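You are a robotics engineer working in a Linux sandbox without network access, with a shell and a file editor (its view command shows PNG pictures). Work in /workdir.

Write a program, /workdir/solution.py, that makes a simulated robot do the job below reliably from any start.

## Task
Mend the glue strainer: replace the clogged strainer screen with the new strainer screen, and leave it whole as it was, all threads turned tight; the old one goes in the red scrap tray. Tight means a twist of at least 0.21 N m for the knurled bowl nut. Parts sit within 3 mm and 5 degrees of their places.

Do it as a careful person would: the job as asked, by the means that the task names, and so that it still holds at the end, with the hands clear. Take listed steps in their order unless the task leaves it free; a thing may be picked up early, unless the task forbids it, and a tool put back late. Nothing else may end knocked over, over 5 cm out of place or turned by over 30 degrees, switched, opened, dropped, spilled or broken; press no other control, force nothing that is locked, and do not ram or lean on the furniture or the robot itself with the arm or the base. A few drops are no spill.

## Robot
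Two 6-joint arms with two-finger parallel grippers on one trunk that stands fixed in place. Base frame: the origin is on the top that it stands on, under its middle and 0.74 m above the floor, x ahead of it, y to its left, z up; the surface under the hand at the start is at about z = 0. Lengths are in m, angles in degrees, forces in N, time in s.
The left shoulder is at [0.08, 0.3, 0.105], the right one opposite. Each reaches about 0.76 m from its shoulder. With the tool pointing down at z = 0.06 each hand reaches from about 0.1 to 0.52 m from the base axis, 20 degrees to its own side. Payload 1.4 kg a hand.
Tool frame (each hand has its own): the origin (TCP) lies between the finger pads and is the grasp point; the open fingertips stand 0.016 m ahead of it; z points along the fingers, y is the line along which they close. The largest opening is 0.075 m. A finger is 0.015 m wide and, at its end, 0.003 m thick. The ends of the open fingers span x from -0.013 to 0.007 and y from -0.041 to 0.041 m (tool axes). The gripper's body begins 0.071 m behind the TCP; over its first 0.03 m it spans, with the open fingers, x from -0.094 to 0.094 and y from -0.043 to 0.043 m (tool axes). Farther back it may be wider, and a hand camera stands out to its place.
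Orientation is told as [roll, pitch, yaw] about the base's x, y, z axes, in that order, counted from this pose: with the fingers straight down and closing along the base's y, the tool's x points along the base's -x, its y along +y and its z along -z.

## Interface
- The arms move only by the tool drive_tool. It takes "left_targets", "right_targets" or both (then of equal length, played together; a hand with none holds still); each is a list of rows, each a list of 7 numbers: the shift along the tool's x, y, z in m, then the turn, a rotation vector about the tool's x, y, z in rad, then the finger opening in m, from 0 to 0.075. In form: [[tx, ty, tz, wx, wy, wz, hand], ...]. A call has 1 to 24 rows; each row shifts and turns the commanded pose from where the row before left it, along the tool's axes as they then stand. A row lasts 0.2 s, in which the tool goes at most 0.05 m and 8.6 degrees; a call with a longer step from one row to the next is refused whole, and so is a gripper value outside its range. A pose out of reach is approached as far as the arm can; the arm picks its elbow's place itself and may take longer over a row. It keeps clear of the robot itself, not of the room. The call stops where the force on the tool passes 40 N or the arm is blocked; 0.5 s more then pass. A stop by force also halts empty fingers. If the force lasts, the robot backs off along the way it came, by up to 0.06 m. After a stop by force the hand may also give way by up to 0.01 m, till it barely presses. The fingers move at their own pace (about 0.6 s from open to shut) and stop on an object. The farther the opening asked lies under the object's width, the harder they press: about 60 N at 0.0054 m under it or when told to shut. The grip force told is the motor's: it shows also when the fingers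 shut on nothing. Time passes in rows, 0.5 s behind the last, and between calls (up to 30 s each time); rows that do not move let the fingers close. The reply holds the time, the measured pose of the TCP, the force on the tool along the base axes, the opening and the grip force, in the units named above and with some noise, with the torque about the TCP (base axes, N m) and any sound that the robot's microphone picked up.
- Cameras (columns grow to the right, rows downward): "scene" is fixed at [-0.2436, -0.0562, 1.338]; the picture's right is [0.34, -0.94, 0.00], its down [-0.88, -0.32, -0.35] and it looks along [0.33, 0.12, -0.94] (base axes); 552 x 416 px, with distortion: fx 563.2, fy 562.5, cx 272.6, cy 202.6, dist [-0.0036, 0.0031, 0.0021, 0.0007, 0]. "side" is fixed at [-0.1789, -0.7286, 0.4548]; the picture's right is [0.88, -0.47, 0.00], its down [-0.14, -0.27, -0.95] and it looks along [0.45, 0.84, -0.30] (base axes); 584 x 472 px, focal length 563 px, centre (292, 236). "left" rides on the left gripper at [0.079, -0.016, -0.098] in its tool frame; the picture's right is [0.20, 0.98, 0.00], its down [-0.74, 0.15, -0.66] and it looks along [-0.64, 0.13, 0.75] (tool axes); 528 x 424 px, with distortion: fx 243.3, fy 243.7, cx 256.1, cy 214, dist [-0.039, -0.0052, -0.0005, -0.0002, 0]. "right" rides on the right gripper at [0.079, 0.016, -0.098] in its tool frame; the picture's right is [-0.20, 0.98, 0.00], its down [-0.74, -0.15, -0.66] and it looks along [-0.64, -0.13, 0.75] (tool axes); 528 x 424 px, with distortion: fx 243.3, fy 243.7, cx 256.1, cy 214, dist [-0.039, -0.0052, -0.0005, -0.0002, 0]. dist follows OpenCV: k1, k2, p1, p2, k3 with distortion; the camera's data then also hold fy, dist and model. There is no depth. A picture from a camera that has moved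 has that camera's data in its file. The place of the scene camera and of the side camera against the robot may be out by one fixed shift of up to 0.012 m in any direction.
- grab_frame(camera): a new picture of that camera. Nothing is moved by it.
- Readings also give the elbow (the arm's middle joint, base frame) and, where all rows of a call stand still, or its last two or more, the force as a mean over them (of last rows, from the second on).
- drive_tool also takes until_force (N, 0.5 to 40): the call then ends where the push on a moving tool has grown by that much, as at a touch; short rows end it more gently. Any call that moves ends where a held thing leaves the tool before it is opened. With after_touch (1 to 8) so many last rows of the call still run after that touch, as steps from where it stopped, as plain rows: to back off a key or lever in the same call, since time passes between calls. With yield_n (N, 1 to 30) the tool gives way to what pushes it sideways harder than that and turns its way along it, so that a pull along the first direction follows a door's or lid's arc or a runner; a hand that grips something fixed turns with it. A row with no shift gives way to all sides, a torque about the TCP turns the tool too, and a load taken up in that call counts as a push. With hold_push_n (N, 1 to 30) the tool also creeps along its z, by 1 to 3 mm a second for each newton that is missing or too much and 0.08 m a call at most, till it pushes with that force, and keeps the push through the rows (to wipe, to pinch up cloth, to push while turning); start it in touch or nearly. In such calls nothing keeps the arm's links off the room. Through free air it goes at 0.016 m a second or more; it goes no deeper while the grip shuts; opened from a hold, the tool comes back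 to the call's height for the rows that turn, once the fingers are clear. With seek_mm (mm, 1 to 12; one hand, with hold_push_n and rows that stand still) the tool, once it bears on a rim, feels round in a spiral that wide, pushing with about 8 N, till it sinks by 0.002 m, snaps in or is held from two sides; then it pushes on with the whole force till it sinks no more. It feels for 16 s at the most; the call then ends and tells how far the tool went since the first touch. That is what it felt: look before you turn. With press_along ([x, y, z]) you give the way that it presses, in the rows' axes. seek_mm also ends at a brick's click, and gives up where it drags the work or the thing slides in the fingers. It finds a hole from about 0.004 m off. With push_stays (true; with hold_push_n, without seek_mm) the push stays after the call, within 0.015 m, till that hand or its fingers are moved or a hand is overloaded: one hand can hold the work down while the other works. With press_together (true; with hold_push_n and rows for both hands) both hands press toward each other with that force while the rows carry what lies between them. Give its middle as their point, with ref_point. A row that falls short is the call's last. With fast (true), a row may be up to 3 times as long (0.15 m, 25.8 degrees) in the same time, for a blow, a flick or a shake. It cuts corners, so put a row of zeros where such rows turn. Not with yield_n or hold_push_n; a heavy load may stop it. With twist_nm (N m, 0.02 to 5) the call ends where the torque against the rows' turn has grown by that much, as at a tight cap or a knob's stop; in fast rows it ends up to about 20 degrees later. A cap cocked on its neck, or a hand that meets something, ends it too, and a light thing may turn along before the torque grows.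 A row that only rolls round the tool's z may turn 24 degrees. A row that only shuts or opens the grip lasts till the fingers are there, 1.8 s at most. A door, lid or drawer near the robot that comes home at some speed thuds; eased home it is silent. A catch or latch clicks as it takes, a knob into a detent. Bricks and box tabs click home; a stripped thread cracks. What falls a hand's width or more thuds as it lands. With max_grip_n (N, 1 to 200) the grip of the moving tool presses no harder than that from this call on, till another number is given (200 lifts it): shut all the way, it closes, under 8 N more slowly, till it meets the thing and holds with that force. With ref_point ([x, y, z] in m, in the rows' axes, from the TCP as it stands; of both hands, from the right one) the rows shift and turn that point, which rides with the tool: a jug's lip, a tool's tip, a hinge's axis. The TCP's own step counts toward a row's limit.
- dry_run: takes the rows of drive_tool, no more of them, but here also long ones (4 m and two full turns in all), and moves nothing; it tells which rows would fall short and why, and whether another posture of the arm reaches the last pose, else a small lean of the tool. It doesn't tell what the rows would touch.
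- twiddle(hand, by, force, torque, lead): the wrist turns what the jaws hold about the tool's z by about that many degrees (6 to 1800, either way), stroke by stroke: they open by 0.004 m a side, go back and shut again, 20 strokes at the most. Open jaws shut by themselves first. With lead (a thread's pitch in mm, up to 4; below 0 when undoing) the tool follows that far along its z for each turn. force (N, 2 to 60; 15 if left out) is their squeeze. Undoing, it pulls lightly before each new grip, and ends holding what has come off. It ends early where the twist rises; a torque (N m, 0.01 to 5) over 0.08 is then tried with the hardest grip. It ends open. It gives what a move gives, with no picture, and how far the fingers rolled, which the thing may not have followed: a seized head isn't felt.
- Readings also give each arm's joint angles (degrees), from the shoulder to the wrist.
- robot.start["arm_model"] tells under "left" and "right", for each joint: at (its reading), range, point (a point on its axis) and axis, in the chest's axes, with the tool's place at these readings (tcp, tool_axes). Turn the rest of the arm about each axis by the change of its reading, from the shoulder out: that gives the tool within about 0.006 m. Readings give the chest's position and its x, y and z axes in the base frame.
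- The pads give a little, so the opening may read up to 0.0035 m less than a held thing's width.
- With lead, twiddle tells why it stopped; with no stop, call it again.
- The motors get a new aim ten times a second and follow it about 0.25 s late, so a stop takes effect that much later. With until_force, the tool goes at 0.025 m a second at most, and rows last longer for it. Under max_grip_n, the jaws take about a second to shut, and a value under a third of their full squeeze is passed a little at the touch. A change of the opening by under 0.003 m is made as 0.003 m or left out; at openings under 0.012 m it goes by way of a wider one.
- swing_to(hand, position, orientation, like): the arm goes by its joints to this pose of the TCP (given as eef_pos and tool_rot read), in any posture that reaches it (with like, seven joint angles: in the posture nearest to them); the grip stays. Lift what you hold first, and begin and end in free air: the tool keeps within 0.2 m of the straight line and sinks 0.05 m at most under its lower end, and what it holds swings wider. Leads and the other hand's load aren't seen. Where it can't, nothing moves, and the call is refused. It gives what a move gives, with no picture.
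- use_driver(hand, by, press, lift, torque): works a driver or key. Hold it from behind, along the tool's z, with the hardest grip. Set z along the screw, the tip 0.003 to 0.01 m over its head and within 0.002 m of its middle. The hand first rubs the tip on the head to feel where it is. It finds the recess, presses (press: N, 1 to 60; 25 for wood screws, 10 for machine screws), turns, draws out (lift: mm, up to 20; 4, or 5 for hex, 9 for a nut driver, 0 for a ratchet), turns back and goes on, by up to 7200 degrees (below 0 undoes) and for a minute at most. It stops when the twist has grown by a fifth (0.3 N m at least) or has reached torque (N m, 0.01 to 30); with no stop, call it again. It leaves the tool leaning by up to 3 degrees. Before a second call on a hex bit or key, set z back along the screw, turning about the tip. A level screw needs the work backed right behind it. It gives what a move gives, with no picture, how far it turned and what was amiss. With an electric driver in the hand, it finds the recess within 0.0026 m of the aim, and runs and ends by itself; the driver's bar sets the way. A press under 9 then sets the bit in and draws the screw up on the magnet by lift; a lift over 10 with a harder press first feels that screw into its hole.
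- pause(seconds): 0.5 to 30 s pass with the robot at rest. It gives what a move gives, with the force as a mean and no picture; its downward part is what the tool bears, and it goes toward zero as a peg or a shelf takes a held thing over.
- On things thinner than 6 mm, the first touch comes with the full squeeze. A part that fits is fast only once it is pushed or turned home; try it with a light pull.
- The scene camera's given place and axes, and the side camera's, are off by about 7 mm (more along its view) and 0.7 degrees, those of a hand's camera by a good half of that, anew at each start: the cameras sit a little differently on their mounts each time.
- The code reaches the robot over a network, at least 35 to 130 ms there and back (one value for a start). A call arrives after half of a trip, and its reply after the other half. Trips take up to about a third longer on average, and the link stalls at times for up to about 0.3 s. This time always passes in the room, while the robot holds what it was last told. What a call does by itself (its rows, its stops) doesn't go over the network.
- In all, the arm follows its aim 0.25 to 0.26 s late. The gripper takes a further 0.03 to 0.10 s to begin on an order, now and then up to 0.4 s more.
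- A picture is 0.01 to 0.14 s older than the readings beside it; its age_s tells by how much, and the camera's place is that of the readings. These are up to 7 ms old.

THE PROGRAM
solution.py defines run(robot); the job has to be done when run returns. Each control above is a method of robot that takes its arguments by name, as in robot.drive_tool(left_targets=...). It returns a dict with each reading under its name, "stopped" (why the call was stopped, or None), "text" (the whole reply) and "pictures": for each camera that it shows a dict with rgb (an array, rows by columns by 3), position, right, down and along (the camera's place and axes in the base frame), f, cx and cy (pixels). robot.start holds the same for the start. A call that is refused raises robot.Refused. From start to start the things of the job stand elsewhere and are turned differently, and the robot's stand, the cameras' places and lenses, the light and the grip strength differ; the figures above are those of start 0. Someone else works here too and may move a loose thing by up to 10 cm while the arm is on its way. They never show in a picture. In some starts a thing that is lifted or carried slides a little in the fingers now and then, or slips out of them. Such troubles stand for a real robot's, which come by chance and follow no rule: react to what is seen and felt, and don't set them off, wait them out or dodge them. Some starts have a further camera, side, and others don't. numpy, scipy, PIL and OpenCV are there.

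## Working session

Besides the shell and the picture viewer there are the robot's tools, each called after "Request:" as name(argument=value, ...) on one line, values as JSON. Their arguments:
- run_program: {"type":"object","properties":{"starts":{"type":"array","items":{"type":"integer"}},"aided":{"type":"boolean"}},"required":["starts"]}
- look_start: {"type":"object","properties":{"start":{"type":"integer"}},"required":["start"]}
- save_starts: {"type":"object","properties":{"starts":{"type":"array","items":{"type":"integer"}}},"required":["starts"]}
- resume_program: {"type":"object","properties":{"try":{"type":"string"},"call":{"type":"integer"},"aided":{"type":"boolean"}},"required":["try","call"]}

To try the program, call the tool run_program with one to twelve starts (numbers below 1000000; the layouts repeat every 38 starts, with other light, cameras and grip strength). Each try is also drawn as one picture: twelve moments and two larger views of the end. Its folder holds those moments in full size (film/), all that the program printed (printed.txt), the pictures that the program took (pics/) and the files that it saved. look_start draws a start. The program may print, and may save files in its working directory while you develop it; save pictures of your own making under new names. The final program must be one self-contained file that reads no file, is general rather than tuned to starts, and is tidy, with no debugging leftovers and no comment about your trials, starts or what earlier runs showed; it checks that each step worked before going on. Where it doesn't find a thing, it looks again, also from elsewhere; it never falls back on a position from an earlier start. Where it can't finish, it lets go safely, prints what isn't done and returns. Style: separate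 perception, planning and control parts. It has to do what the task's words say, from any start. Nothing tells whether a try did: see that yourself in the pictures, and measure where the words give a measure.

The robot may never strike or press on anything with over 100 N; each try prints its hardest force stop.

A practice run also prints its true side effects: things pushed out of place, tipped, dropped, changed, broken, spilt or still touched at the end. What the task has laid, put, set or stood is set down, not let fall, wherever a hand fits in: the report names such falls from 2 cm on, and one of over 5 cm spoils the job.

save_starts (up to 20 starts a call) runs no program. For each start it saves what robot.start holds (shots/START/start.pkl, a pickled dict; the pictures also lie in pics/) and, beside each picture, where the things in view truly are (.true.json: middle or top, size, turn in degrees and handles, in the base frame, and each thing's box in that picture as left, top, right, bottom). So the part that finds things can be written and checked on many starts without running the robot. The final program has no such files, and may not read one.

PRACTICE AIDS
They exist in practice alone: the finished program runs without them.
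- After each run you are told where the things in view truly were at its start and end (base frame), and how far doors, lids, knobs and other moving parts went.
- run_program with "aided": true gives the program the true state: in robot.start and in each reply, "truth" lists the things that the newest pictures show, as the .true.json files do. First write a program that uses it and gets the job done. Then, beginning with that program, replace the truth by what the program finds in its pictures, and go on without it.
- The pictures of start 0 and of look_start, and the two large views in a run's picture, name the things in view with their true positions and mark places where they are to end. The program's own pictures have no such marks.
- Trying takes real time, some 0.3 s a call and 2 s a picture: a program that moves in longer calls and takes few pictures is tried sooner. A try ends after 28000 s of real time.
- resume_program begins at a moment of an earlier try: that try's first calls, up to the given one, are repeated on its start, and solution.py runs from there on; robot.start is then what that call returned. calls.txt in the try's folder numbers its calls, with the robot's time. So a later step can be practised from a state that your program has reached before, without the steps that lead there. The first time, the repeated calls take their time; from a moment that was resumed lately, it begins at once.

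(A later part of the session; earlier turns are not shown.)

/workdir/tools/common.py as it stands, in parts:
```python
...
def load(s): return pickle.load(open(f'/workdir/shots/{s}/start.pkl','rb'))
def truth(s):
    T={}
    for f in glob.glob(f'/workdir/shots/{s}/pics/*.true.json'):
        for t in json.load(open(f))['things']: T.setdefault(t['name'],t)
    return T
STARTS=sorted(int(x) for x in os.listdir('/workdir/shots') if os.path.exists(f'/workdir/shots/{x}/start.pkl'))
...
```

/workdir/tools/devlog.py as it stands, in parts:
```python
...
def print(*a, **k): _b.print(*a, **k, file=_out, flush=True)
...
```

View /workdir/view/sc0.png

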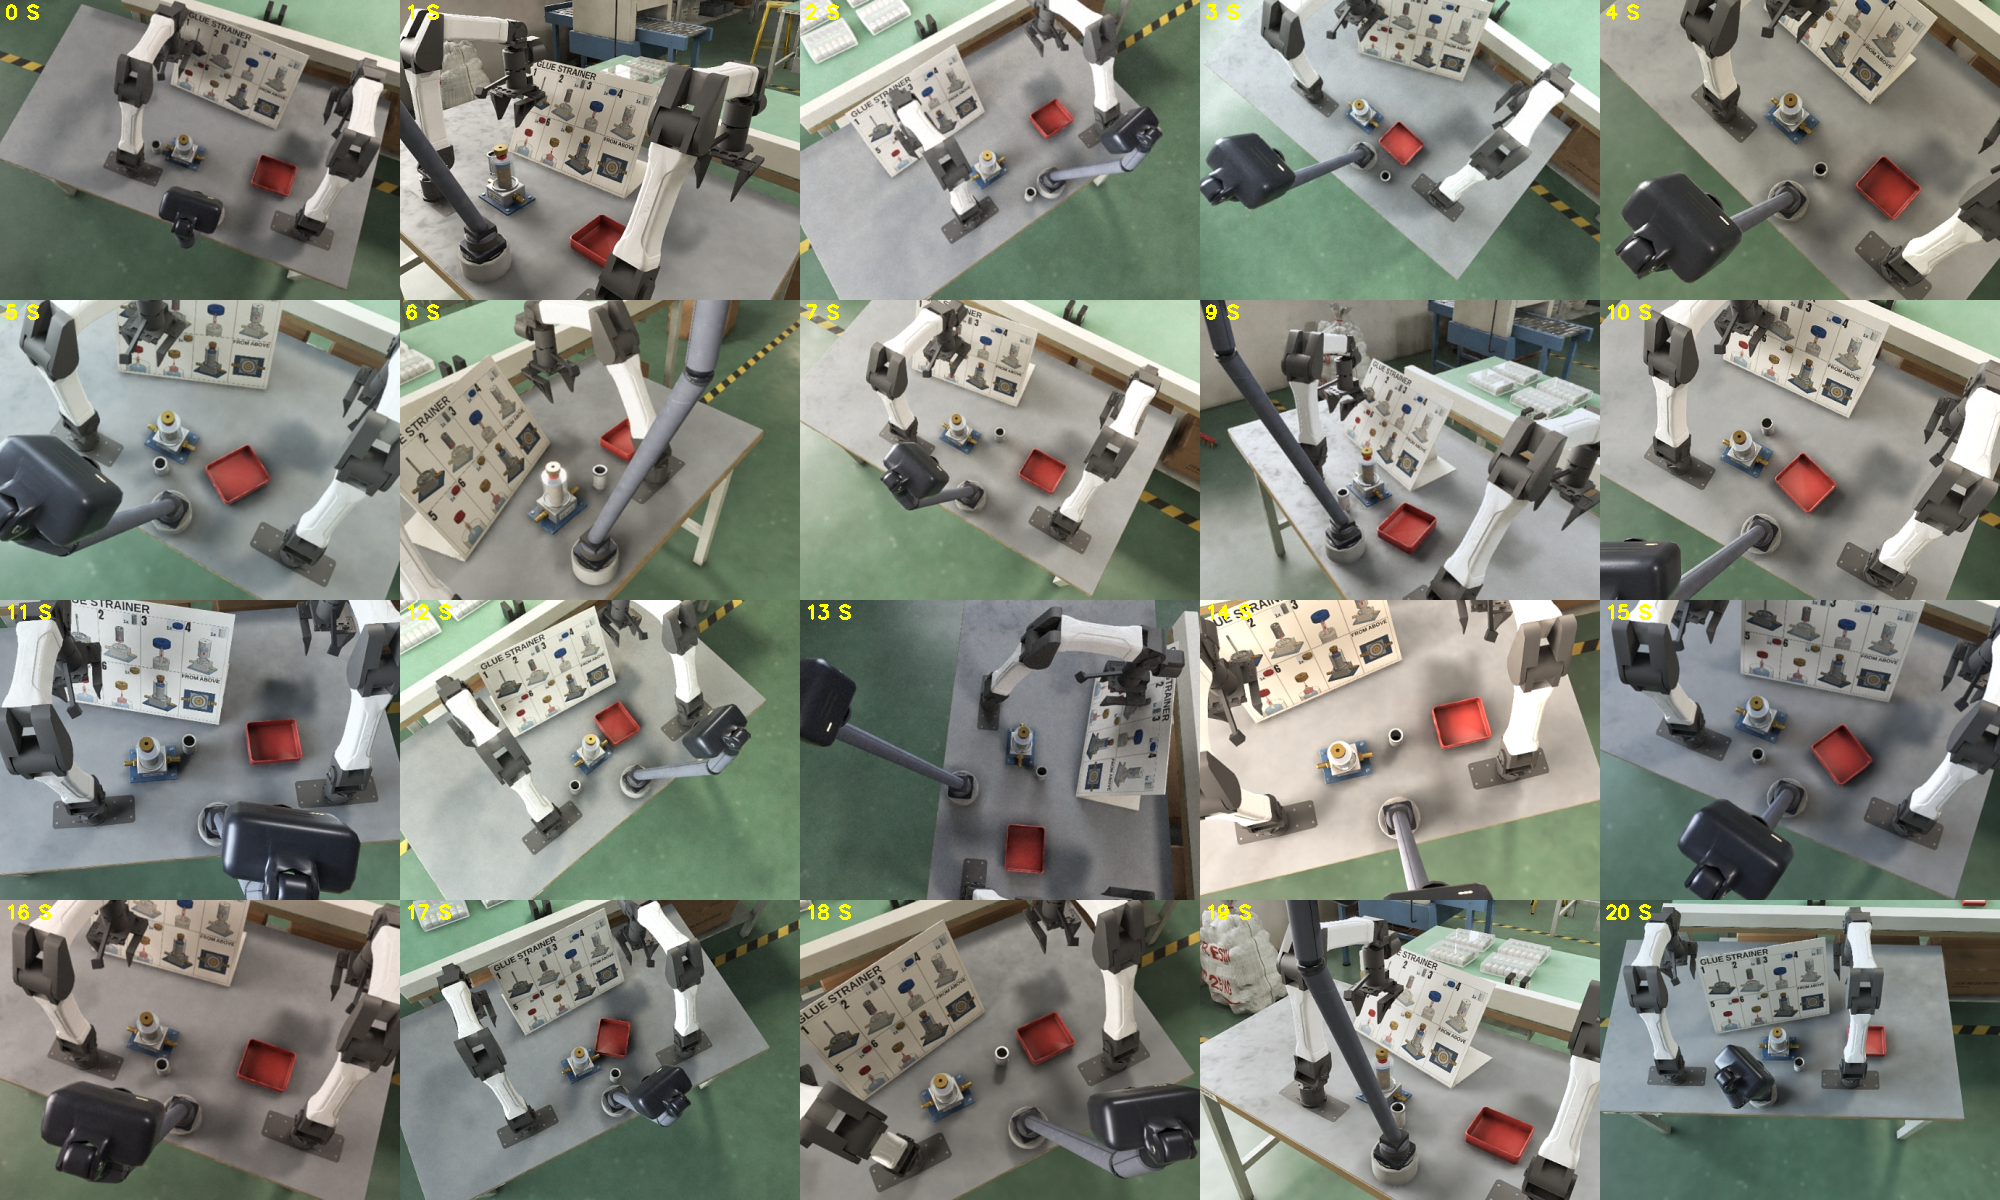

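View /workdir/view/sc1.png

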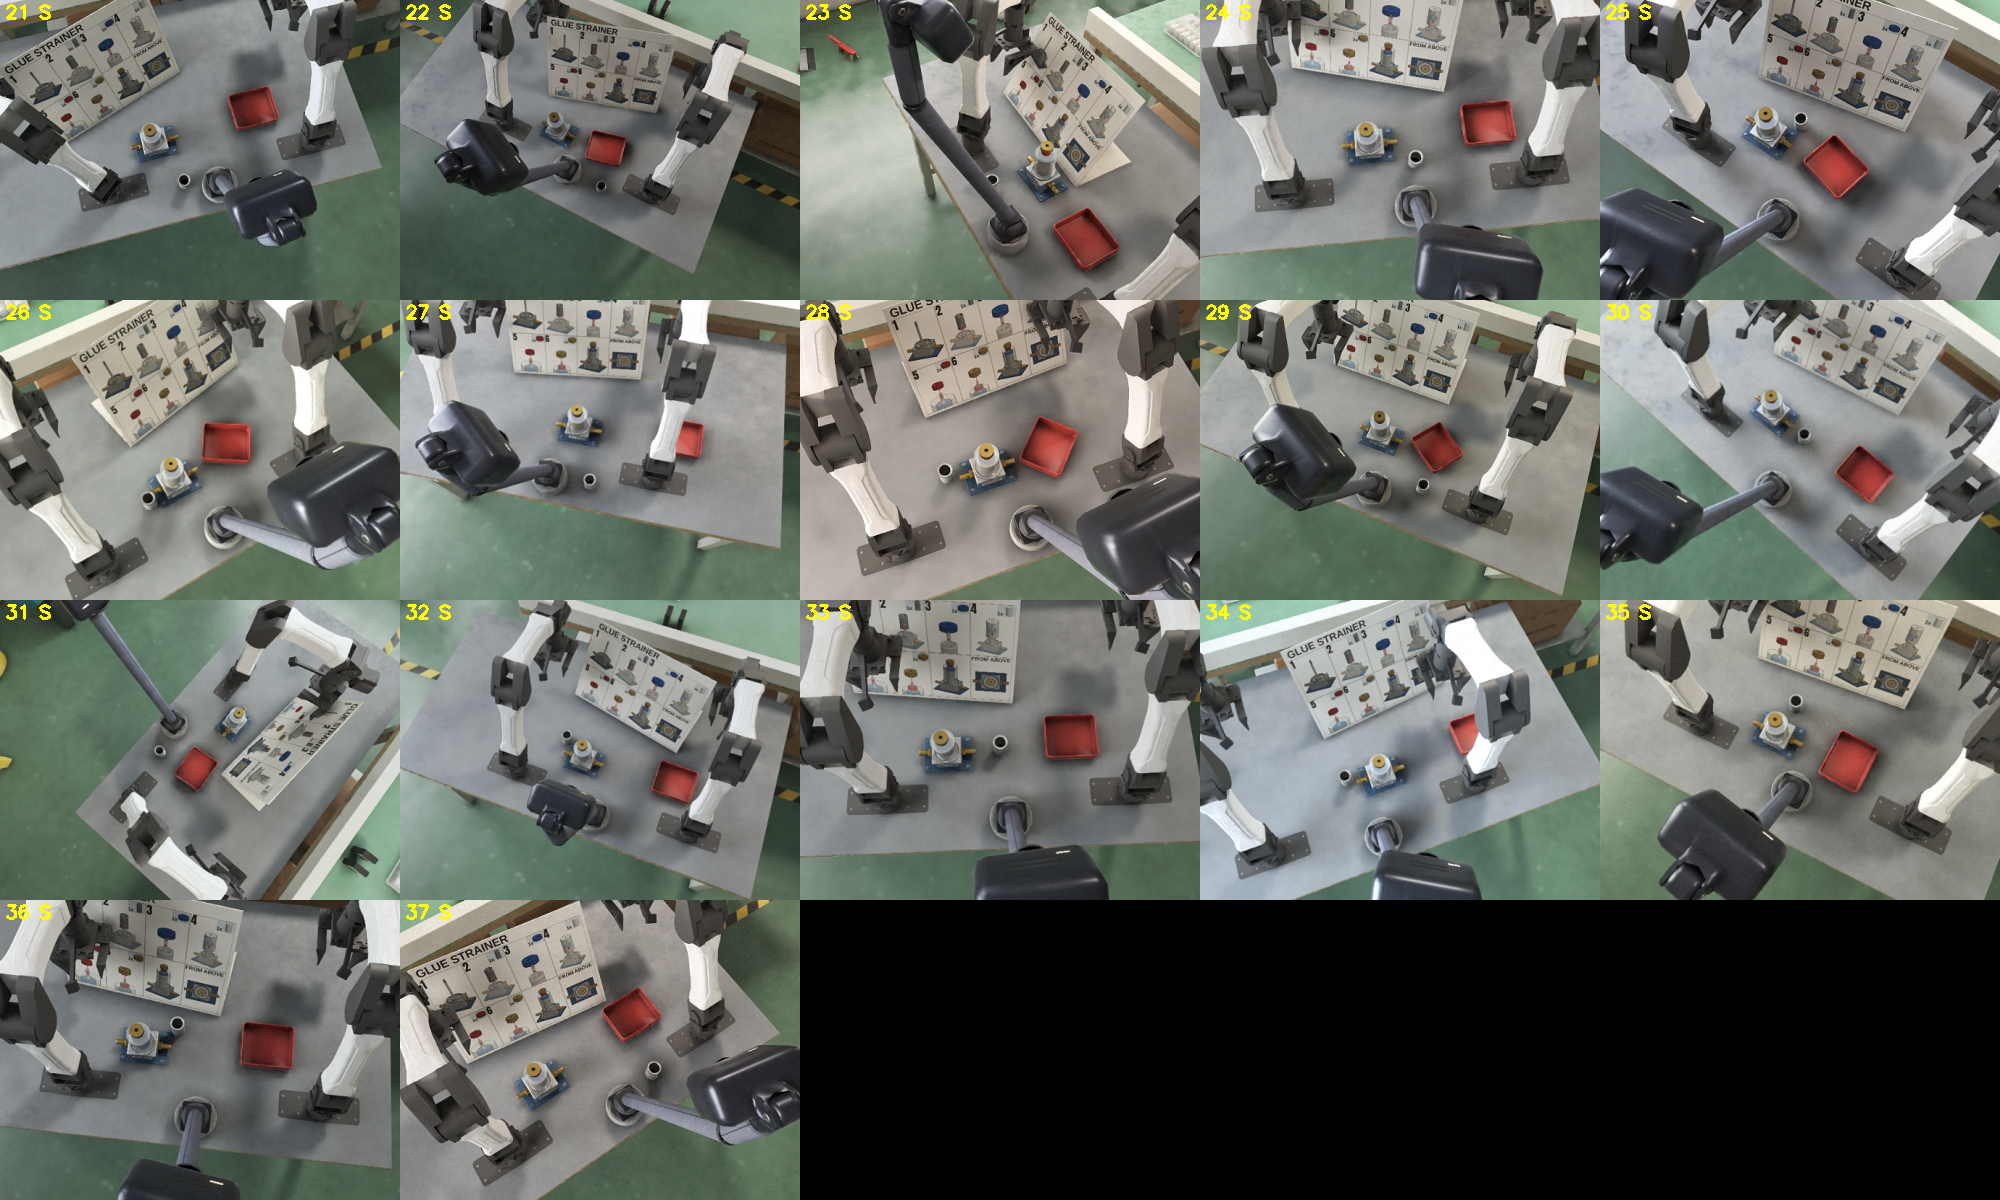

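```bash
cd /workdir && cat exp6.py; cat tools/explib.py | head -50; for r in 007 008 009; do echo == $r; ls runs/${r}_start1; done; head -c 5000 runs/008_start1/out.txt
```

```text
def run(robot):
    np.set_printoptions(suppress=True)
    a=Arm(robot,'left'); xy=np.array([0.17,0.15]); a.open=0
    E=rotv([0,np.radians(1.9),0]); off=np.array([0.001,0.0035,0.002])
    def G(xy,z,tilt=0,tag='',**kw): a.go(np.r_[xy,z]+off,E@pose('left',xy,tilt),tag=tag,**kw)
    def put(to,z,tilt,name,op):
        G(to,z+0.02,tilt,'above'); tr(a,name,'above')
        G(to,z-0.01,tilt,'down',until_force=3); a.go(a.p,op=op,tag='open'); a.go(a.p+[0,0,0.03 if name!='bowl' else 0.06],tag='up'); tr(a,name,'set')
    try:
        a.go(a.p,op=0.045,tag='open'); a.go(a.p-[0,0,.003],tag='low')
        G(xy,0.158,0,'mid',op=0.045,still=1); a.go(a.p,op=0,tag='shut',max_grip_n=30); tr(a,'nut','held')
        G(xy,0.168,0,'lift'); tr(a,'nut','lift')
        G(xy,0.19,12,'lift'); tr(a,'nut','lift2')
        G((0.2,0.04),0.19,12,'carry'); put((0.2,0.04),0.018,0,'nut',0.05)
        G((0.2,0.04),0.19,12,'carry'); G(xy,0.19,12,'over'); a.pic(tag='collar'); G(xy,0.16,0,'over',op=0.038); a.pic(tag='collar')
        G(xy,0.13,0,'touch',until_force=3); a.go(a.p+[0,0,.002],tag='up'); a.go(a.p,op=0,tag='shut',max_grip_n=15); tr(a,'collar','held')
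        G(xy,0.167,0,'lift'); tr(a,'collar','lift'); G(xy,0.19,12,'lift')
        G((0.14,0.04),0.19,12,'carry'); put((0.14,0.04),0.018,0,'collar',0.04)
        G((0.14,0.04),0.19,20,'carry',op=0.075); G(xy,0.19,25,'over'); a.pic(tag='bowl'); G(xy,0.11,25,'at',still=1); a.pic(tag='bowl')
        a.go(a.p,op=0,tag='shut',max_grip_n=15); tr(a,'bowl','held')
        G(xy,0.13,25,'lift',step=0.01); tr(a,'bowl','lift'); G(xy,0.22,25,'lift',step=0.01); tr(a,'bowl','lift'); a.pic('side')
        G((0.26,0.07),0.22,25,'carry'); put((0.26,0.07),0.068,25,'bowl',0.075)
        G((0.26,0.07),0.19,12,'carry',op=0.055); G(xy,0.19,12,'over'); a.pic(tag='ret'); G(xy,0.121,0,'at',still=1); a.pic(tag='ret')
        a.go(a.p,op=0,tag='shut',max_grip_n=20); tr(a,'retainer','held')
        G(xy,0.135,0,'lift',step=0.01); tr(a,'retainer','lift'); tr(a,'clogged')
    finally: dump()
import pickle, time
LOG=[]
def dump():
    pickle.dump(LOG,open('log.pkl','wb'))
class Arm:
    def __init__(s,robot,side):
        s.r=robot;s.side=side;s.last=robot.start; s.k=Kin(robot.start,side) if 'arm_model' in robot.start else None
        s.sync(); s.open=s.last[side+'_opening']
    def meas(s): return np.array(s.last[s.side+'_eef_pos']),rpy2R(s.last[s.side+'_tool_rot'])
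    def sync(s): s.p,s.R=s.meas()
    def rows(s,p,R,op,step=0.03,ang=7,n=None,p0=None,R0_=None):
        p0=s.p if p0 is None else p0; Ra=s.R if R0_ is None else R0_
        w=Rot.from_matrix(Ra.T@R).as_rotvec()
        n=n or max(1,int(np.ceil(max(np.linalg.norm(p-p0)/step,np.degrees(np.linalg.norm(w))/ang))))
        out=[];Rc=Ra;pc=p0.copy()
        for i in range(1,n+1):
            d=np.round(Rc.T@(p0+(p-p0)*i/n-pc),4); r=np.round(Rot.from_matrix(Rc.T@Ra@rotv(w*i/n)).as_rotvec(),4)
            out.append([float(x) for x in (*d,*r,op)]); pc=pc+Rc@d; Rc=Rc@rotv(r)
        return out
    def drive(s,rows,tag='',**kw):
        for i in range(0,len(rows),24):
            s.last=s.r.drive_tool(**{s.side+'_targets':rows[i:i+24]},**kw)
            LOG.append(('drive',tag,s.side,rows[i:i+24],kw,{k:v for k,v in s.last.items() if k!='pictures'}))
            if s.last['stopped']: break
        return s.last
    def go(s,p,R=None,op=None,tag='',still=0,step=0.03,n=None,**kw):
        p=np.array(p,float);R=s.R if R is None else R; s.open=s.open if op is None else op
        rows=s.rows(p,R,s.open,step=step,n=n)+[[0,0,0,0,0,0,s.open]]*still
        s.drive(rows,tag,**kw); s.p,s.R=p,R; s.show(tag)
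        if s.last['stopped']: s.sync()
    def show(s,tag):
        p,R=s.meas();L=s.last;h=s.side
        print(tag,'t',L['t'],'p',np.round(p*1e3,1),'err',np.round((p-s.p)*1e3,1),'rerr',np.round(np.degrees(Rot.from_matrix(R@s.R.T).as_rotvec()),1),'F',L[h+'_force'],'M',L[h+'_torque'],'op',L[h+'_opening'],L[h+'_gripper_force'],(L['stopped'] or '')[:40],'REACH' if 'out of reach' in L['text'] else '')
    def pic(s,cam=None,tag=''):
        r=s.r.grab_frame(camera=cam or s.side); LOG.append(('pic',tag,cam or s.side,r)); return r
def pose(side,xy,tilt=0,yaw=0,lean=0):
    az=np.arctan2(xy[1]-(0.3 if side=='left' else -0.3),xy[0]-0.06)
    return rotv([0,0,az+np.radians(yaw)])@rotv([0,-np.radians(tilt),0])@rotv([np.radians(lean),0,0])@R0
import builtins
_out=open('out.txt','w')
def print(*a,**k): builtins.print(*a,**k,file=_out,flush=True)

def tr(a,name,tag='tr'):
    for t in a.pic(tag=tag)['truth']:
        if name in t['name']: print('   ',name,t['centre'],t['yaw'],t['tilt']); return t['centre']
== 007
calls.txt
film
film.png
log.pkl
out.txt
pics
printed.txt
solution.py
== 008
calls.txt
film
film.png
log.pkl
out.txt
pics
printed.txt
solution.py
== 009
calls.txt
film
film.png
log.pkl
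out.txt
pics
printed.txt
solution.py
open t 268.4 p [171.1 152.6 162.6] err [-0.3 -0.1 -0.1] rerr [ 0.2  0.1 -0.4] F [0.1, 1.1, -1.2] M [-0.05, -0.03, -0.01] op 0.0455 0.1  
low t 269.1 p [170.8 153.9 159.7] err [-0.6  1.2  0. ] rerr [ 0.5  0.3 -0.4] F [-0.6, 0.1, 0.6] M [0.01, -0.01, 0.03] op 0.0455 0.0  
mid t 272.9 p [169.3 155.1 159. ] err [-1.7  1.6 -1. ] rerr [ 0.7  0.3 -0.7] F [-0.4, 0.2, -0.9] M [0.0, 0.02, -0.05] op 0.0455 0.1  
shut t 274.4 p [171.1 155.3 159.2] err [ 0.1  1.8 -0.8] rerr [ 0.7  0.2 -0.6] F [1.1, -2.3, 1.6] M [0.12, 0.0, 0.07] op 0.0311 29.7  
    nut [0.17, 0.15, 0.15] -94.0 1
lift t 275.3 p [171.6 153.9 168.5] err [ 0.6  0.4 -1.5] rerr [ 0.3 -0.2 -0.7] F [-0.4, 1.1, -2.1] M [0.0, -0.03, -0.04] op 0.0311 29.3  
    nut [0.171, 0.147, 0.159] -94.0 1
lift t 276.4 p [170.6 153.9 190.9] err [-0.4  0.4 -1.1] rerr [ 0.5  0.6 -0.7] F [0.8, -2.5, 2.8] M [0.08, -0.01, 0.05] op 0.0311 29.4  
    nut [0.17, 0.147, 0.183] -94.0 12
carry t 277.9 p [197.9  45.5 188.2] err [-3.1  2.  -3.8] rerr [ 0.7  0.5 -0.3] F [-1.0, 3.4, -3.1] M [0.05, 0.04, 0.0] op 0.0311 29.6  
above t 279.7 p [198.1  44.   38.1] err [-2.9  0.5 -1.9] rerr [ 0.2  0.3 -0.7] F [-0.6, 1.0, -0.1] M [0.04, 0.04, -0.03] op 0.0311 29.4  
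    nut [0.197, 0.039, 0.028] -102.0 0
down t 281.5 p [198.   44.2  20.1] err [-3.   0.7 10.1] rerr [ 0.3  0.3 -0.6] F [1.3, -3.0, -1.4] M [-0.02, 0.01, 0.03] op 0.0311 29.0 stopped in row 2 (left hand): the force  
open t 282.5 p [197.9  44.2  19.7] err [-0.1  0.  -0.4] rerr [0. 0. 0.] F [0.3, 0.4, -0.8] M [0.0, 0.01, -0.01] op 0.0504 0.1  
up t 283.3 p [199.1  44.3  47.3] err [ 1.1  0.1 -2.8] rerr [0.2 0.2 0. ] F [0.4, -0.2, -2.6] M [-0.03, -0.03, 0.07] op 0.0504 0.1  
    nut [0.197, 0.038, 0.009] -102.0 0
carry t 285.0 p [200.4  42.7 190.9] err [-0.6 -0.8 -1.1] rerr [ 0.2  0.2 -0.3] F [1.5, -2.1, 1.3] M [0.04, 0.0, 0.03] op 0.0504 0.1  
over t 286.4 p [172.7 153.1 193.8] err [ 1.7 -0.4  1.8] rerr [-0.1 -0.1 -0.4] F [0.7, -2.4, 2.2] M [0.02, -0.05, 0.06] op 0.0504 0.1  
over t 287.5 p [171.1 153.8 164.4] err [0.1 0.3 2.4] rerr [-0.2 -0.4 -0.2] F [-0.4, 0.9, -1.4] M [-0.04, -0.03, -0.01] op 0.0385 0.1  
touch t 288.5 p [170.4 154.4 162.6] err [-0.6  0.9 30.6] rerr [-0.2 -0.2 -0.2] F [1.2, 0.3, -0.6] M [0.01, -0.04, -0.02] op 0.0385 0.0 stopped in row 1 (left hand): the force  
up t 289.3 p [171.2 154.  164.2] err [ 0.8 -0.4 -0.4] rerr [-0.1 -0.1  0.1] F [-2.0, 0.8, -1.4] M [0.0, -0.05, 0.02] op 0.0385 0.0  
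shut t 292.1 p [171.7 153.6 164.4] err [ 1.3 -0.8 -0.2] rerr [0.1 0.1 0.2] F [0.3, -0.6, 0.8] M [0.02, 0.0, 0.01] op 0.0 0.1  
    collar [0.17, 0.15, 0.129] -90.0 0
lift t 293.0 p [172.2 153.3 168.4] err [ 1.2 -0.2 -0.6] rerr [-0.1 -0.2 -0. ] F [-0.5, 0.7, -1.6] M [-0.03, -0.03, -0.03] op 0.0 0.1  
    collar [0.17, 0.15, 0.129] -90.0 0
lift t 294.1 p [171.7 153.4 191.1] err [ 0.7 -0.1 -0.9] rerr [0.4 0.5 0.1] F [-0.3, -1.3, 1.2] M [0.08, 0.0, 0.06] op 0.0 0.0  
carry t 295.4 p [139.9  45.3 191.3] err [-1.1  1.8 -0.7] rerr [0.3 0.1 0.4] F [-0.7, 3.3, -2.2] M [0.04, 0.0, 0.04] op 0.0 0.0  
above t 297.2 p [140.3  43.3  41.3] err [-0.7 -0.2  1.3] rerr [-0.1 -0.   0.4] F [-0.9, 1.3, 0.6] M [0.09, 0.01, -0.01] op 0.0 0.1  
    collar [0.17, 0.15, 0.129] -90.0 0
down t 299.2 p [140.6  43.4  20. ] err [-0.4 -0.1 10. ] rerr [0.3 0.1 0.3] F [0.3, 0.7, -0.3] M [0.07, -0.02, 0.02] op 0.0 0.1 stopped in row 2 (left hand): the force  
open t 300.2 p [140.7  43.5  19.6] err [ 0.1  0.1 -0.4] rerr [ 0.  -0.1 -0. ] F [-0.2, 0.7, 0.3] M [0.04, 0.0, 0.01] op 0.0399 0.1  
up t 301.2 p [140.9  43.9  45.4] err [ 0.3  0.5 -4.6] rerr [-0.   0.1 -0.1] F [0.2, 0.2, -1.2] M [-0.01, -0.04, 0.05] op 0.0399 0.1  
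    collar [0.17, 0.15, 0.129] -90.0 0
carry t 302.9 p [142.3  44.6 186.4] err [ 1.3  1.1 -5.6] rerr [ 0.   0.1 -0.2] F [0.5, 1.9, -3.2] M [-0.07, -0.01, -0.02] op 0.0749 0.1  
over t 304.3 p [173.3 151.8 190.3] err [ 2.3 -1.7 -1.7] rerr [-0.3 -0.3 -0.2] F [-0.2, -1.9, 2.1] M [-0.02, -0.1, 0.08] op 0.0749 0.1  
at t 305.8 p [173.  154.2 108.7] err [ 2.   0.7 -3.3] rerr [ 0.2 -0.  -0.2] F [2.7, -1.0, 2.1] M [0.05, 0.05, -0.07] op 0.0749 0.1  
shut t 308.1 p [172.3 153.9 109.2] err [ 1.3  0.4 -2.8] rerr [-0.3  0.2 -0.2] F [0.8, 1.3, 0.4] M [0.0, 0.0, -0.01] op 0.0553 14.1  
    bowl [0.171, 0.151, 0.083] -90.0 0
lift t 309.3 p [171.6 153.8 127.5] err [ 0.6  0.3 -4.5] rerr [-0.2  0.4 -0.1] F [-0.3, 2.5, -2.7] M [-0.06, -0.03, 0.02] op 0.0553 14.2  
    bowl [0.17, 0.151, 0.101] -90.0 0
lift t 311.8 p [173.4 154.3 218. ] err [ 2.4  0.8 -4. ] rerr [-0.   0.3 -0.1] F [-0.8, 0.2, -2.9] M [0.0, 0.02, 0.02] op 0.0553 13.6  
    bowl [0.17, 0.15, 0.192] -90.0 0
carry t 313.5 p [259.7  75.3 217.5] err [-1.3  1.8 -4.5] rerr [ 0.2  0.6 -0.5] F [-2.8, 2.5, -4.3] M [0.02, -0.02, 0.02] op 0.0553 14.0  
above t 315.1 p [260.4  74.6  92.9] err [-0.6  1.1  2.9] rerr [ 0.1  0.6 -0.3] F [1.6, -2.0, 7.7] M [0.85, 0.86, -0.02] op 0.0553 14.2  
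    bowl [0.258, 0.072, 0.067] -85.0 1
down t 316.2 p [258.4  77.1  90.7] err [-2.6  3.6 30.7] rerr [ 0.8  1.4 -0.3] F [-0.7, 0.
```

```bash
cd /workdir && cat > /tmp/m.py <<'E'
import sys; sys.path.insert(0,'/workdir/tools')
from common import *
for s in STARTS:
    T=truth(s); f=lambda n:np.round(T[n]['centre'][:2],3).tolist() if n in T else None
    print(s,f('knurled bowl nut'),f('new strainer screen'),f('red scrap tray'),round(T['red scrap tray']['yaw']) if 'red scrap tray' in T else None,f('leaflet'),round(T['leaflet']['yaw']))
print(load(0)['arm_model']['left']['range'], list(T))
print(T['knurled bowl nut'],T['red scrap tray'])
E
OMP_NUM_THREADS=1 python /tmp/m.py
```

```text
0 [0.17, 0.15] [0.151, 0.245] [0.2, -0.16] -90 [0.486, 0.083] -95
1 [0.17, 0.15] [0.226, 0.272] [0.2, -0.16] -90 [0.437, 0.137] -84
2 [0.17, 0.15] [0.007, 0.088] [0.2, -0.16] -90 [0.454, 0.24] -86
3 [0.12, 0.1] [-0.002, -0.11] [0.126, -0.075] -94 [0.469, 0.133] -67
4 [0.17, 0.15] [0.111, -0.007] [0.2, -0.16] -90 [0.448, 0.229] -92
5 [0.17, 0.1] [0.086, 0.079] [0.167, -0.095] 148 [0.442, 0.181] -69
6 [0.17, -0.05] [0.145, -0.178] [0.2, -0.36] -90 [0.38, 0.024] -69
7 [0.17, 0.15] [0.234, 0.027] [0.2, -0.16] -90 [0.434, 0.258] -82
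9 [0.17, 0.15] [0.071, 0.127] [0.162, -0.049] -163 [0.365, 0.278] -91
10 [0.17, 0.15] [0.261, 0.133] [0.175, -0.033] 73 [0.498, 0.162] -89
11 [0.17, 0.15] [0.203, 0.054] [0.2, -0.16] -90 [0.41, 0.151] -105
12 [0.17, 0.05] [0.107, 0.167] [0.2, -0.091] -6 [0.456, -0.008] -98
13 [0.17, 0.15] [0.235, 0.062] [0.2, -0.16] -90 [0.473, 0.199] -99
14 [0.17, 0.1] [0.196, -0.037] [0.2, -0.21] -90 [0.46, 0.122] -78
15 [0.17, 0.15] [0.072, 0.112] [0.163, -0.086] -121 [0.41, 0.071] -79
16 [0.17, 0.15] [0.097, 0.089] [0.2, -0.16] -90 [0.476, 0.221] -87
17 [0.17, 0.05] [0.079, -0.034] [0.208, -0.093] 144 [0.473, -0.022] -85
18 [0.17, 0.15] [0.199, -0.025] [0.2, -0.16] -90 [0.399, 0.176] -77
19 [0.17, 0.15] [0.106, 0.062] [0.2, -0.16] -90 [0.431, 0.2] -102
20 [0.17, -0.05] [0.099, -0.122] [0.2, -0.36] -90 [0.359, -0.004] -78
21 [0.17, 0.15] [0.033, 0.094] [0.2, -0.16] -90 [0.398, 0.253] -70
22 [0.12, 0.1] [-0.001, -0.134] [0.135, -0.086] 102 [0.385, 0.034] -74
23 [0.17, 0.1] [0.03, 0.132] [0.157, -0.107] 89 [0.339, 0.239] -93
24 [0.17, 0.1] [0.116, -0.011] [0.2, -0.21] -90 [0.451, 0.068] -105
25 [0.17, 0.15] [0.235, 0.096] [0.191, -0.04] -104 [0.425, 0.089] -78
26 [0.17, 0.05] [0.151, 0.132] [0.197, -0.127] 57 [0.462, -0.08] -78
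27 [0.17, -0.05] [0.004, -0.119] [0.2, -0.36] -90 [0.454, 0.013] -82
28 [0.17, 0.05] [0.188, 0.149] [0.178, -0.116] -44 [0.477, -0.044] -85
29 [0.17, 0.05] [0.06, -0.129] [0.197, -0.123] 54 [0.456, 0.104] -90
30 [0.17, 0.15] [0.168, 0.033] [0.2, -0.16] -90 [0.453, 0.099] -77
31 [0.17, 0.15] [0.031, -0.112] [0.171, -0.075] -86 [0.368, 0.17] -95
32 [0.17, 0.1] [0.218, 0.177] [0.2, -0.21] -90 [0.446, -0.003] -103
33 [0.17, 0.15] [0.18, 0.018] [0.2, -0.16] -90 [0.42, 0.179] -96
34 [0.17, -0.05] [0.189, 0.047] [0.2, -0.36] -90 [0.463, -0.12] -82
35 [0.12, 0.1] [0.209, 0.092] [0.135, -0.094] 178 [0.408, 0.05] -84
36 [0.17, 0.15] [0.222, 0.069] [0.2, -0.16] -90 [0.395, 0.159] -98
37 [0.17, 0.15] [0.033, -0.109] [0.2, -0.16] -90 [0.4, 0.067] -97
[[-148.0, 173.0], [-88.0, 118.0], [0.0, 0.0], [2.0, 175.0], [-88.0, 88.0], [2.0, 178.0], [-118.0, 118.0]] ['new strainer screen', 'blue screen retainer', 'clear strainer bowl', 'red sealing collar', 'knurled bowl nut', 'clogged strainer screen', 'red scrap tray inside', 'leaflet', 'red scrap tray']
{'name': 'knurled bowl nut', 'centre': [0.17, 0.15, 0.142], 'size': [0.031, 0.031, 0.018], 'yaw': -90.0, 'tilt': 0, 'foot_top_z': [0.133, 0.151], 'box': [211, 240, 230, 254]} {'name': 'red scrap tray', 'centre': [0.2, -0.16, 0.015], 'size': [0.13, 0.11, 0.03], 'yaw': -90.0, 'tilt': 0, 'foot_top_z': [0.0, 0.03], 'box': [316, 339, 377, 400]}
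```

```bash
cd /workdir && cat exp5.py; cut -c1-200 runs/007_start1/out.txt | head -40; echo ...; cut -c1-200 runs/007_start1/out.txt | tail -24; cat runs/007_start1/printed.txt | head -20
```

```text
def tr(a,name):
    for t in a.pic(tag='tr')['truth']:
        if t['name']==name: return t['centre'],t['yaw'],t['tilt']
def run(robot):
    np.set_printoptions(suppress=True)
    a=Arm(robot,'left'); b=Arm(robot,'right'); xy=np.array([0.17,0.15]); N='knurled bowl nut'
    try:
        for st,n in ((0.00004,5),(0.00014,2),(0.00044,1)):
            z=b.meas()[0][2]
            for i in range(n): b.drive([[0,0,st,0,0,0,0.075]]*24)
            print(st,n*24*st,z-b.meas()[0][2])
        a.open=0.045
        def roll(d,dz,tag,**kw):
            n=int(np.ceil(abs(d)/15)); a.drive([[0,0,0,0,0,np.radians(d)/n,a.open]]*n+([[0,0,-dz,0,0,0,a.open]] if dz else []),tag,**kw); a.show(tag)
        roll(180,0.005,'back')
        for i in range(9):
            a.open=0; a.drive([[0,0,0,0,0,0,0]],max_grip_n=30)
            roll(-180,0.0006,'turn'); print(tr(a,N))
            z0=a.meas()[0][2]
            a.drive([[0,0,-.005,0,0,0,0]]+[[0,0,0,0,0,0,0]]*2); a.show('pull'); t=tr(a,N); print(t)
            if a.meas()[0][2]-z0>0.002: break
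            a.open=0.045; a.drive([[0,0,.005,0,0,0,0],[0,0,0,0,0,0,.045]])
            roll(180,0,'back')
        a.sync(); a.open=0
        a.go(a.p+[0,0,0.012],tag='lift'); print(tr(a,N)); a.pic('side')
        roll(90,0,'mid'); print(tr(a,N))
    finally: dump()
4e-05 0.0048000000000000004 0.0
0.00014 0.006719999999999999 0.004200000000000009
0.00044 0.01056 0.0102
back t 172.7 p [170.6 155.3 155.4] err [-1.9  1.2  2.2] rerr [  -4.4    0.4 -179.7] F [1.5, 1.9, -3.3] M [-0.09, -0.05, -0.06] op 0.0451 0.0 None
turn t 177.2 p [171.5 153.8 157.5] err [-1.  -0.3  4.3] rerr [ 0.   0.1 -0.4] F [-0.3, -1.2, -0.4] M [-0.02, -0.16, -0.03] op 0.0304 29.2 None
([0.17, 0.15, 0.148], -84.0, 0)
pull t 178.5 p [171.  154.2 157.7] err [-1.5  0.1  4.5] rerr [ 0.1  0.3 -0.4] F [-1.0, -0.9, -5.5] M [-0.06, -0.09, -0.03] op 0.0304 29.6 None
([0.17, 0.15, 0.148], -83.0, 0)
back t 182.9 p [171.8 153.2 157.9] err [-0.7 -0.9  4.7] rerr [  -4.1   -0.3 -179.8] F [1.8, -2.8, 2.3] M [-0.02, 0.03, 0.02] op 0.0444 0.0 None
turn t 187.5 p [171.8 153.7 160. ] err [-0.7 -0.4  6.8] rerr [-0.1  0.  -0.2] F [0.2, -1.8, 3.2] M [0.35, 0.21, -0.05] op 0.0304 28.8 None
([0.17, 0.15, 0.149], 96.0, 0)
pull t 188.8 p [171.4 154.1 160.2] err [-1.1  0.   7. ] rerr [ 0.   0.1 -0.2] F [-2.3, -1.3, -3.4] M [0.01, -0.07, -0.08] op 0.0304 29.1 None
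([0.17, 0.15, 0.149], 96.0, 0)
back t 193.5 p [171.1 154.2 158.1] err [-1.4  0.1  4.9] rerr [  -4.3   -0.5 -179.4] F [-0.2, -0.3, -0.7] M [0.02, -0.06, 0.06] op 0.0455 0.0 None
turn t 198.1 p [171.6 153.8 160.3] err [-0.9 -0.3  7.1] rerr [-0.2 -0.  -0.2] F [0.6, 0.0, 2.4] M [0.05, -0.04, -0.02] op 0.0304 28.8 None
([0.17, 0.15, 0.149], -84.0, 0)
pull t 199.4 p [171.5 154.4 161.6] err [-1.   0.3  8.4] rerr [-0.1  0.1 -0.2] F [-0.7, -0.8, -1.2] M [0.02, -0.04, 0.01] op 0.0304 28.3 None
([0.17, 0.15, 0.15], -83.0, 0)
back t 203.9 p [170.8 153.8 159.7] err [-1.7 -0.3  6.5] rerr [  -4.5   -0.8 -179.7] F [-0.3, -2.4, 1.8] M [0.07, -0.04, 0.07] op 0.0455 0.0 None
turn t 208.4 p [171.8 154.4 160.4] err [-0.7  0.3  7.2] rerr [-0.2  0.1 -0.1] F [-0.5, -0.8, 0.3] M [-0.01, -0.02, 0.01] op 0.0304 29.7 None
([0.17, 0.15, 0.15], 97.0, 1)
pull t 209.7 p [171.9 154.4 161.3] err [-0.6  0.3  8.1] rerr [-0.   0.4 -0.1] F [-1.8, -0.5, -1.5] M [0.02, -0.04, -0.03] op 0.0304 29.3 None
([0.17, 0.15, 0.15], 97.0, 1)
back t 214.0 p [171.8 153.2 159.9] err [-0.7 -0.9  6.7] rerr [  -4.4   -0.3 -179.6] F [-0.1, -3.2, 0.9] M [-0.03, -0.06, 0.05] op 0.0455 0.0 None
turn t 218.5 p [171.1 153.6 161.5] err [-1.4 -0.5  8.3] rerr [-0.4  0.1 -0.4] F [0.9, 0.4, 0.5] M [0.07, 0.01, -0.05] op 0.0304 29.4 None
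([0.17, 0.15, 0.15], -83.0, 2)
pull t 219.8 p [170.9 154.1 161.6] err [-1.6  0.   8.4] rerr [-0.1  0.5 -0.1] F [-0.5, 0.3, -2.1] M [-0.03, -0.04, 0.03] op 0.0304 30.0 None
([0.17, 0.15, 0.15], -83.0, 1)
back t 224.4 p [170.6 154.1 159.5] err [-1.9  0.   6.3] rerr [  -4.2   -0.2 -179.6] F [0.3, 0.0, -2.3] M [-0.03, -0.07, 0.07] op 0.0455 0.0 None
turn t 229.0 p [170.6 153.5 161.1] err [-1.9 -0.6  7.9] rerr [-0.2  0.5 -0.3] F [-0.5, 1.2, -1.7] M [-0.01, -0.03, -0.06] op 0.0304 29.9 None
([0.17, 0.15, 0.15], 97.0, 1)
pull t 230.2 p [170.9 154.1 162.1] err [-1.6  0.   8.9] rerr [-0.2  0.5 -0.2] F [-0.4, 0.6, -1.3] M [-0.01, 0.02, 0.02] op 0.0304 29.4 None
([0.17, 0.15, 0.151], 97.0, 1)
back t 234.6 p [170.9 154.3 160.5] err [-1.6  0.2  7.3] rerr [  -4.3   -0.  -179.5] F [-0.5, 1.0, -2.2] M [-0.06, -0.03, 0.05] op 0.0455 0.1 None
turn t 239.2 p [171.9 153.8 162.2] err [-0.6 -0.3  9. ] rerr [-0.   0.2 -0.2] F [0.4, -0.5, 0.9] M [-0.02, -0.04, -0.01] op 0.0304 28.8 None
([0.17, 0.15, 0.15], -83.0, 1)
pull t 240.4 p [171.7 154.3 162.4] err [-0.8  0.2  9.2] rerr [-0.   0.4 -0. ] F [0.0, -0.4, -1.4] M [0.02, -0.03, -0.05] op 0.0304 29.7 None
([0.17, 0.15, 0.15], -83.0, 1)
back t 244.7 p [171.  153.  162.4] err [-1.5 -1.1  9.2] rerr [  -4.4   -0.7 -179.5] F [1.9, -2.6, 2.2] M [0.0, -0.07, 0.07] op 0.0455 0.0 None
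turn t 249.3 p [171.7 154.2 164.1] err [-0.8  0.1 10.9] rerr [-0.4 -0.  -0.2] F [2.3, -0.2, 5.2] M [0.05, 0.09, -0.04] op 0.0304 29.5 None
...
turn t 229.0 p [170.6 153.5 161.1] err [-1.9 -0.6  7.9] rerr [-0.2  0.5 -0.3] F [-0.5, 1.2, -1.7] M [-0.01, -0.03, -0.06] op 0.0304 29.9 None
([0.17, 0.15, 0.15], 97.0, 1)
pull t 230.2 p [170.9 154.1 162.1] err [-1.6  0.   8.9] rerr [-0.2  0.5 -0.2] F [-0.4, 0.6, -1.3] M [-0.01, 0.02, 0.02] op 0.0304 29.4 None
([0.17, 0.15, 0.151], 97.0, 1)
back t 234.6 p [170.9 154.3 160.5] err [-1.6  0.2  7.3] rerr [  -4.3   -0.  -179.5] F [-0.5, 1.0, -2.2] M [-0.06, -0.03, 0.05] op 0.0455 0.1 None
turn t 239.2 p [171.9 153.8 162.2] err [-0.6 -0.3  9. ] rerr [-0.   0.2 -0.2] F [0.4, -0.5, 0.9] M [-0.02, -0.04, -0.01] op 0.0304 28.8 None
([0.17, 0.15, 0.15], -83.0, 1)
pull t 240.4 p [171.7 154.3 162.4] err [-0.8  0.2  9.2] rerr [-0.   0.4 -0. ] F [0.0, -0.4, -1.4] M [0.02, -0.03, -0.05] op 0.0304 29.7 None
([0.17, 0.15, 0.15], -83.0, 1)
back t 244.7 p [171.  153.  162.4] err [-1.5 -1.1  9.2] rerr [  -4.4   -0.7 -179.5] F [1.9, -2.6, 2.2] M [0.0, -0.07, 0.07] op 0.0455 0.0 None
turn t 249.3 p [171.7 154.2 164.1] err [-0.8  0.1 10.9] rerr [-0.4 -0.  -0.2] F [2.3, -0.2, 5.2] M [0.05, 0.09, -0.04] op 0.0304 29.5 None
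([0.17, 0.15, 0.15], 96.0, 2)
pull t 250.6 p [171.3 153.8 164. ] err [-1.2 -0.3 10.8] rerr [-0.3  0.3 -0.2] F [-0.7, 0.4, -0.7] M [0.0, -0.04, -0.02] op 0.0304 29.9 None
([0.17, 0.15, 0.15], 96.0, 2)
back t 255.2 p [171.5 153.7 162.3] err [-1.  -0.4  9.1] rerr [  -4.3   -0.3 -179.5] F [0.5, -2.6, 1.2] M [-0.03, 0.02, 0.05] op 0.0455 0.1 None
turn t 260.0 p [170.3 154.  163.2] err [-2.2 -0.1 10. ] rerr [-0.   0.2  0.1] F [0.1, 1.2, 0.1] M [-0.06, -0.04, -0.06] op 0.0304 29.4 None
([0.17, 0.15, 0.15], -83.0, 1)
pull t 260.9 p [170.7 153.6 163.2] err [-1.8 -0.5 10. ] rerr [-0.1  0.2  0.1] F [-1.9, 2.0, -3.1] M [-0.01, -0.01, -0.02] op 0.0304 29.9 None
([0.17, 0.15, 0.15], -83.0, 1)
back t 265.1 p [171.  152.1 159. ] err [-1.5 -2.   5.8] rerr [  -4.    -0.4 -179.6] F [0.2, -0.6, 1.4] M [0.0, -0.03, -0.01] op 0.0455 0.0 None
lift t 266.4 p [171.  153.3 163.1] err [ 0.   1.2 -7.9] rerr [-0.1 -0.2 -0.2] F [0.4, 1.0, 0.3] M [-0.03, -0.04, -0.01] op 0.0304 29.2 None
([0.17, 0.15, 0.15], -83.0, 1)
mid t 267.4 p [171.2 152.6 162.8] err [ 0.2  0.5 -8.2] rerr [ -0.7  -0.3 -10.9] F [1.8, -3.1, 2.9] M [-0.01, 0.01, 0.1] op 0.0304 28.8 None
([0.17, 0.15, 0.15], -94.0, 1)
```

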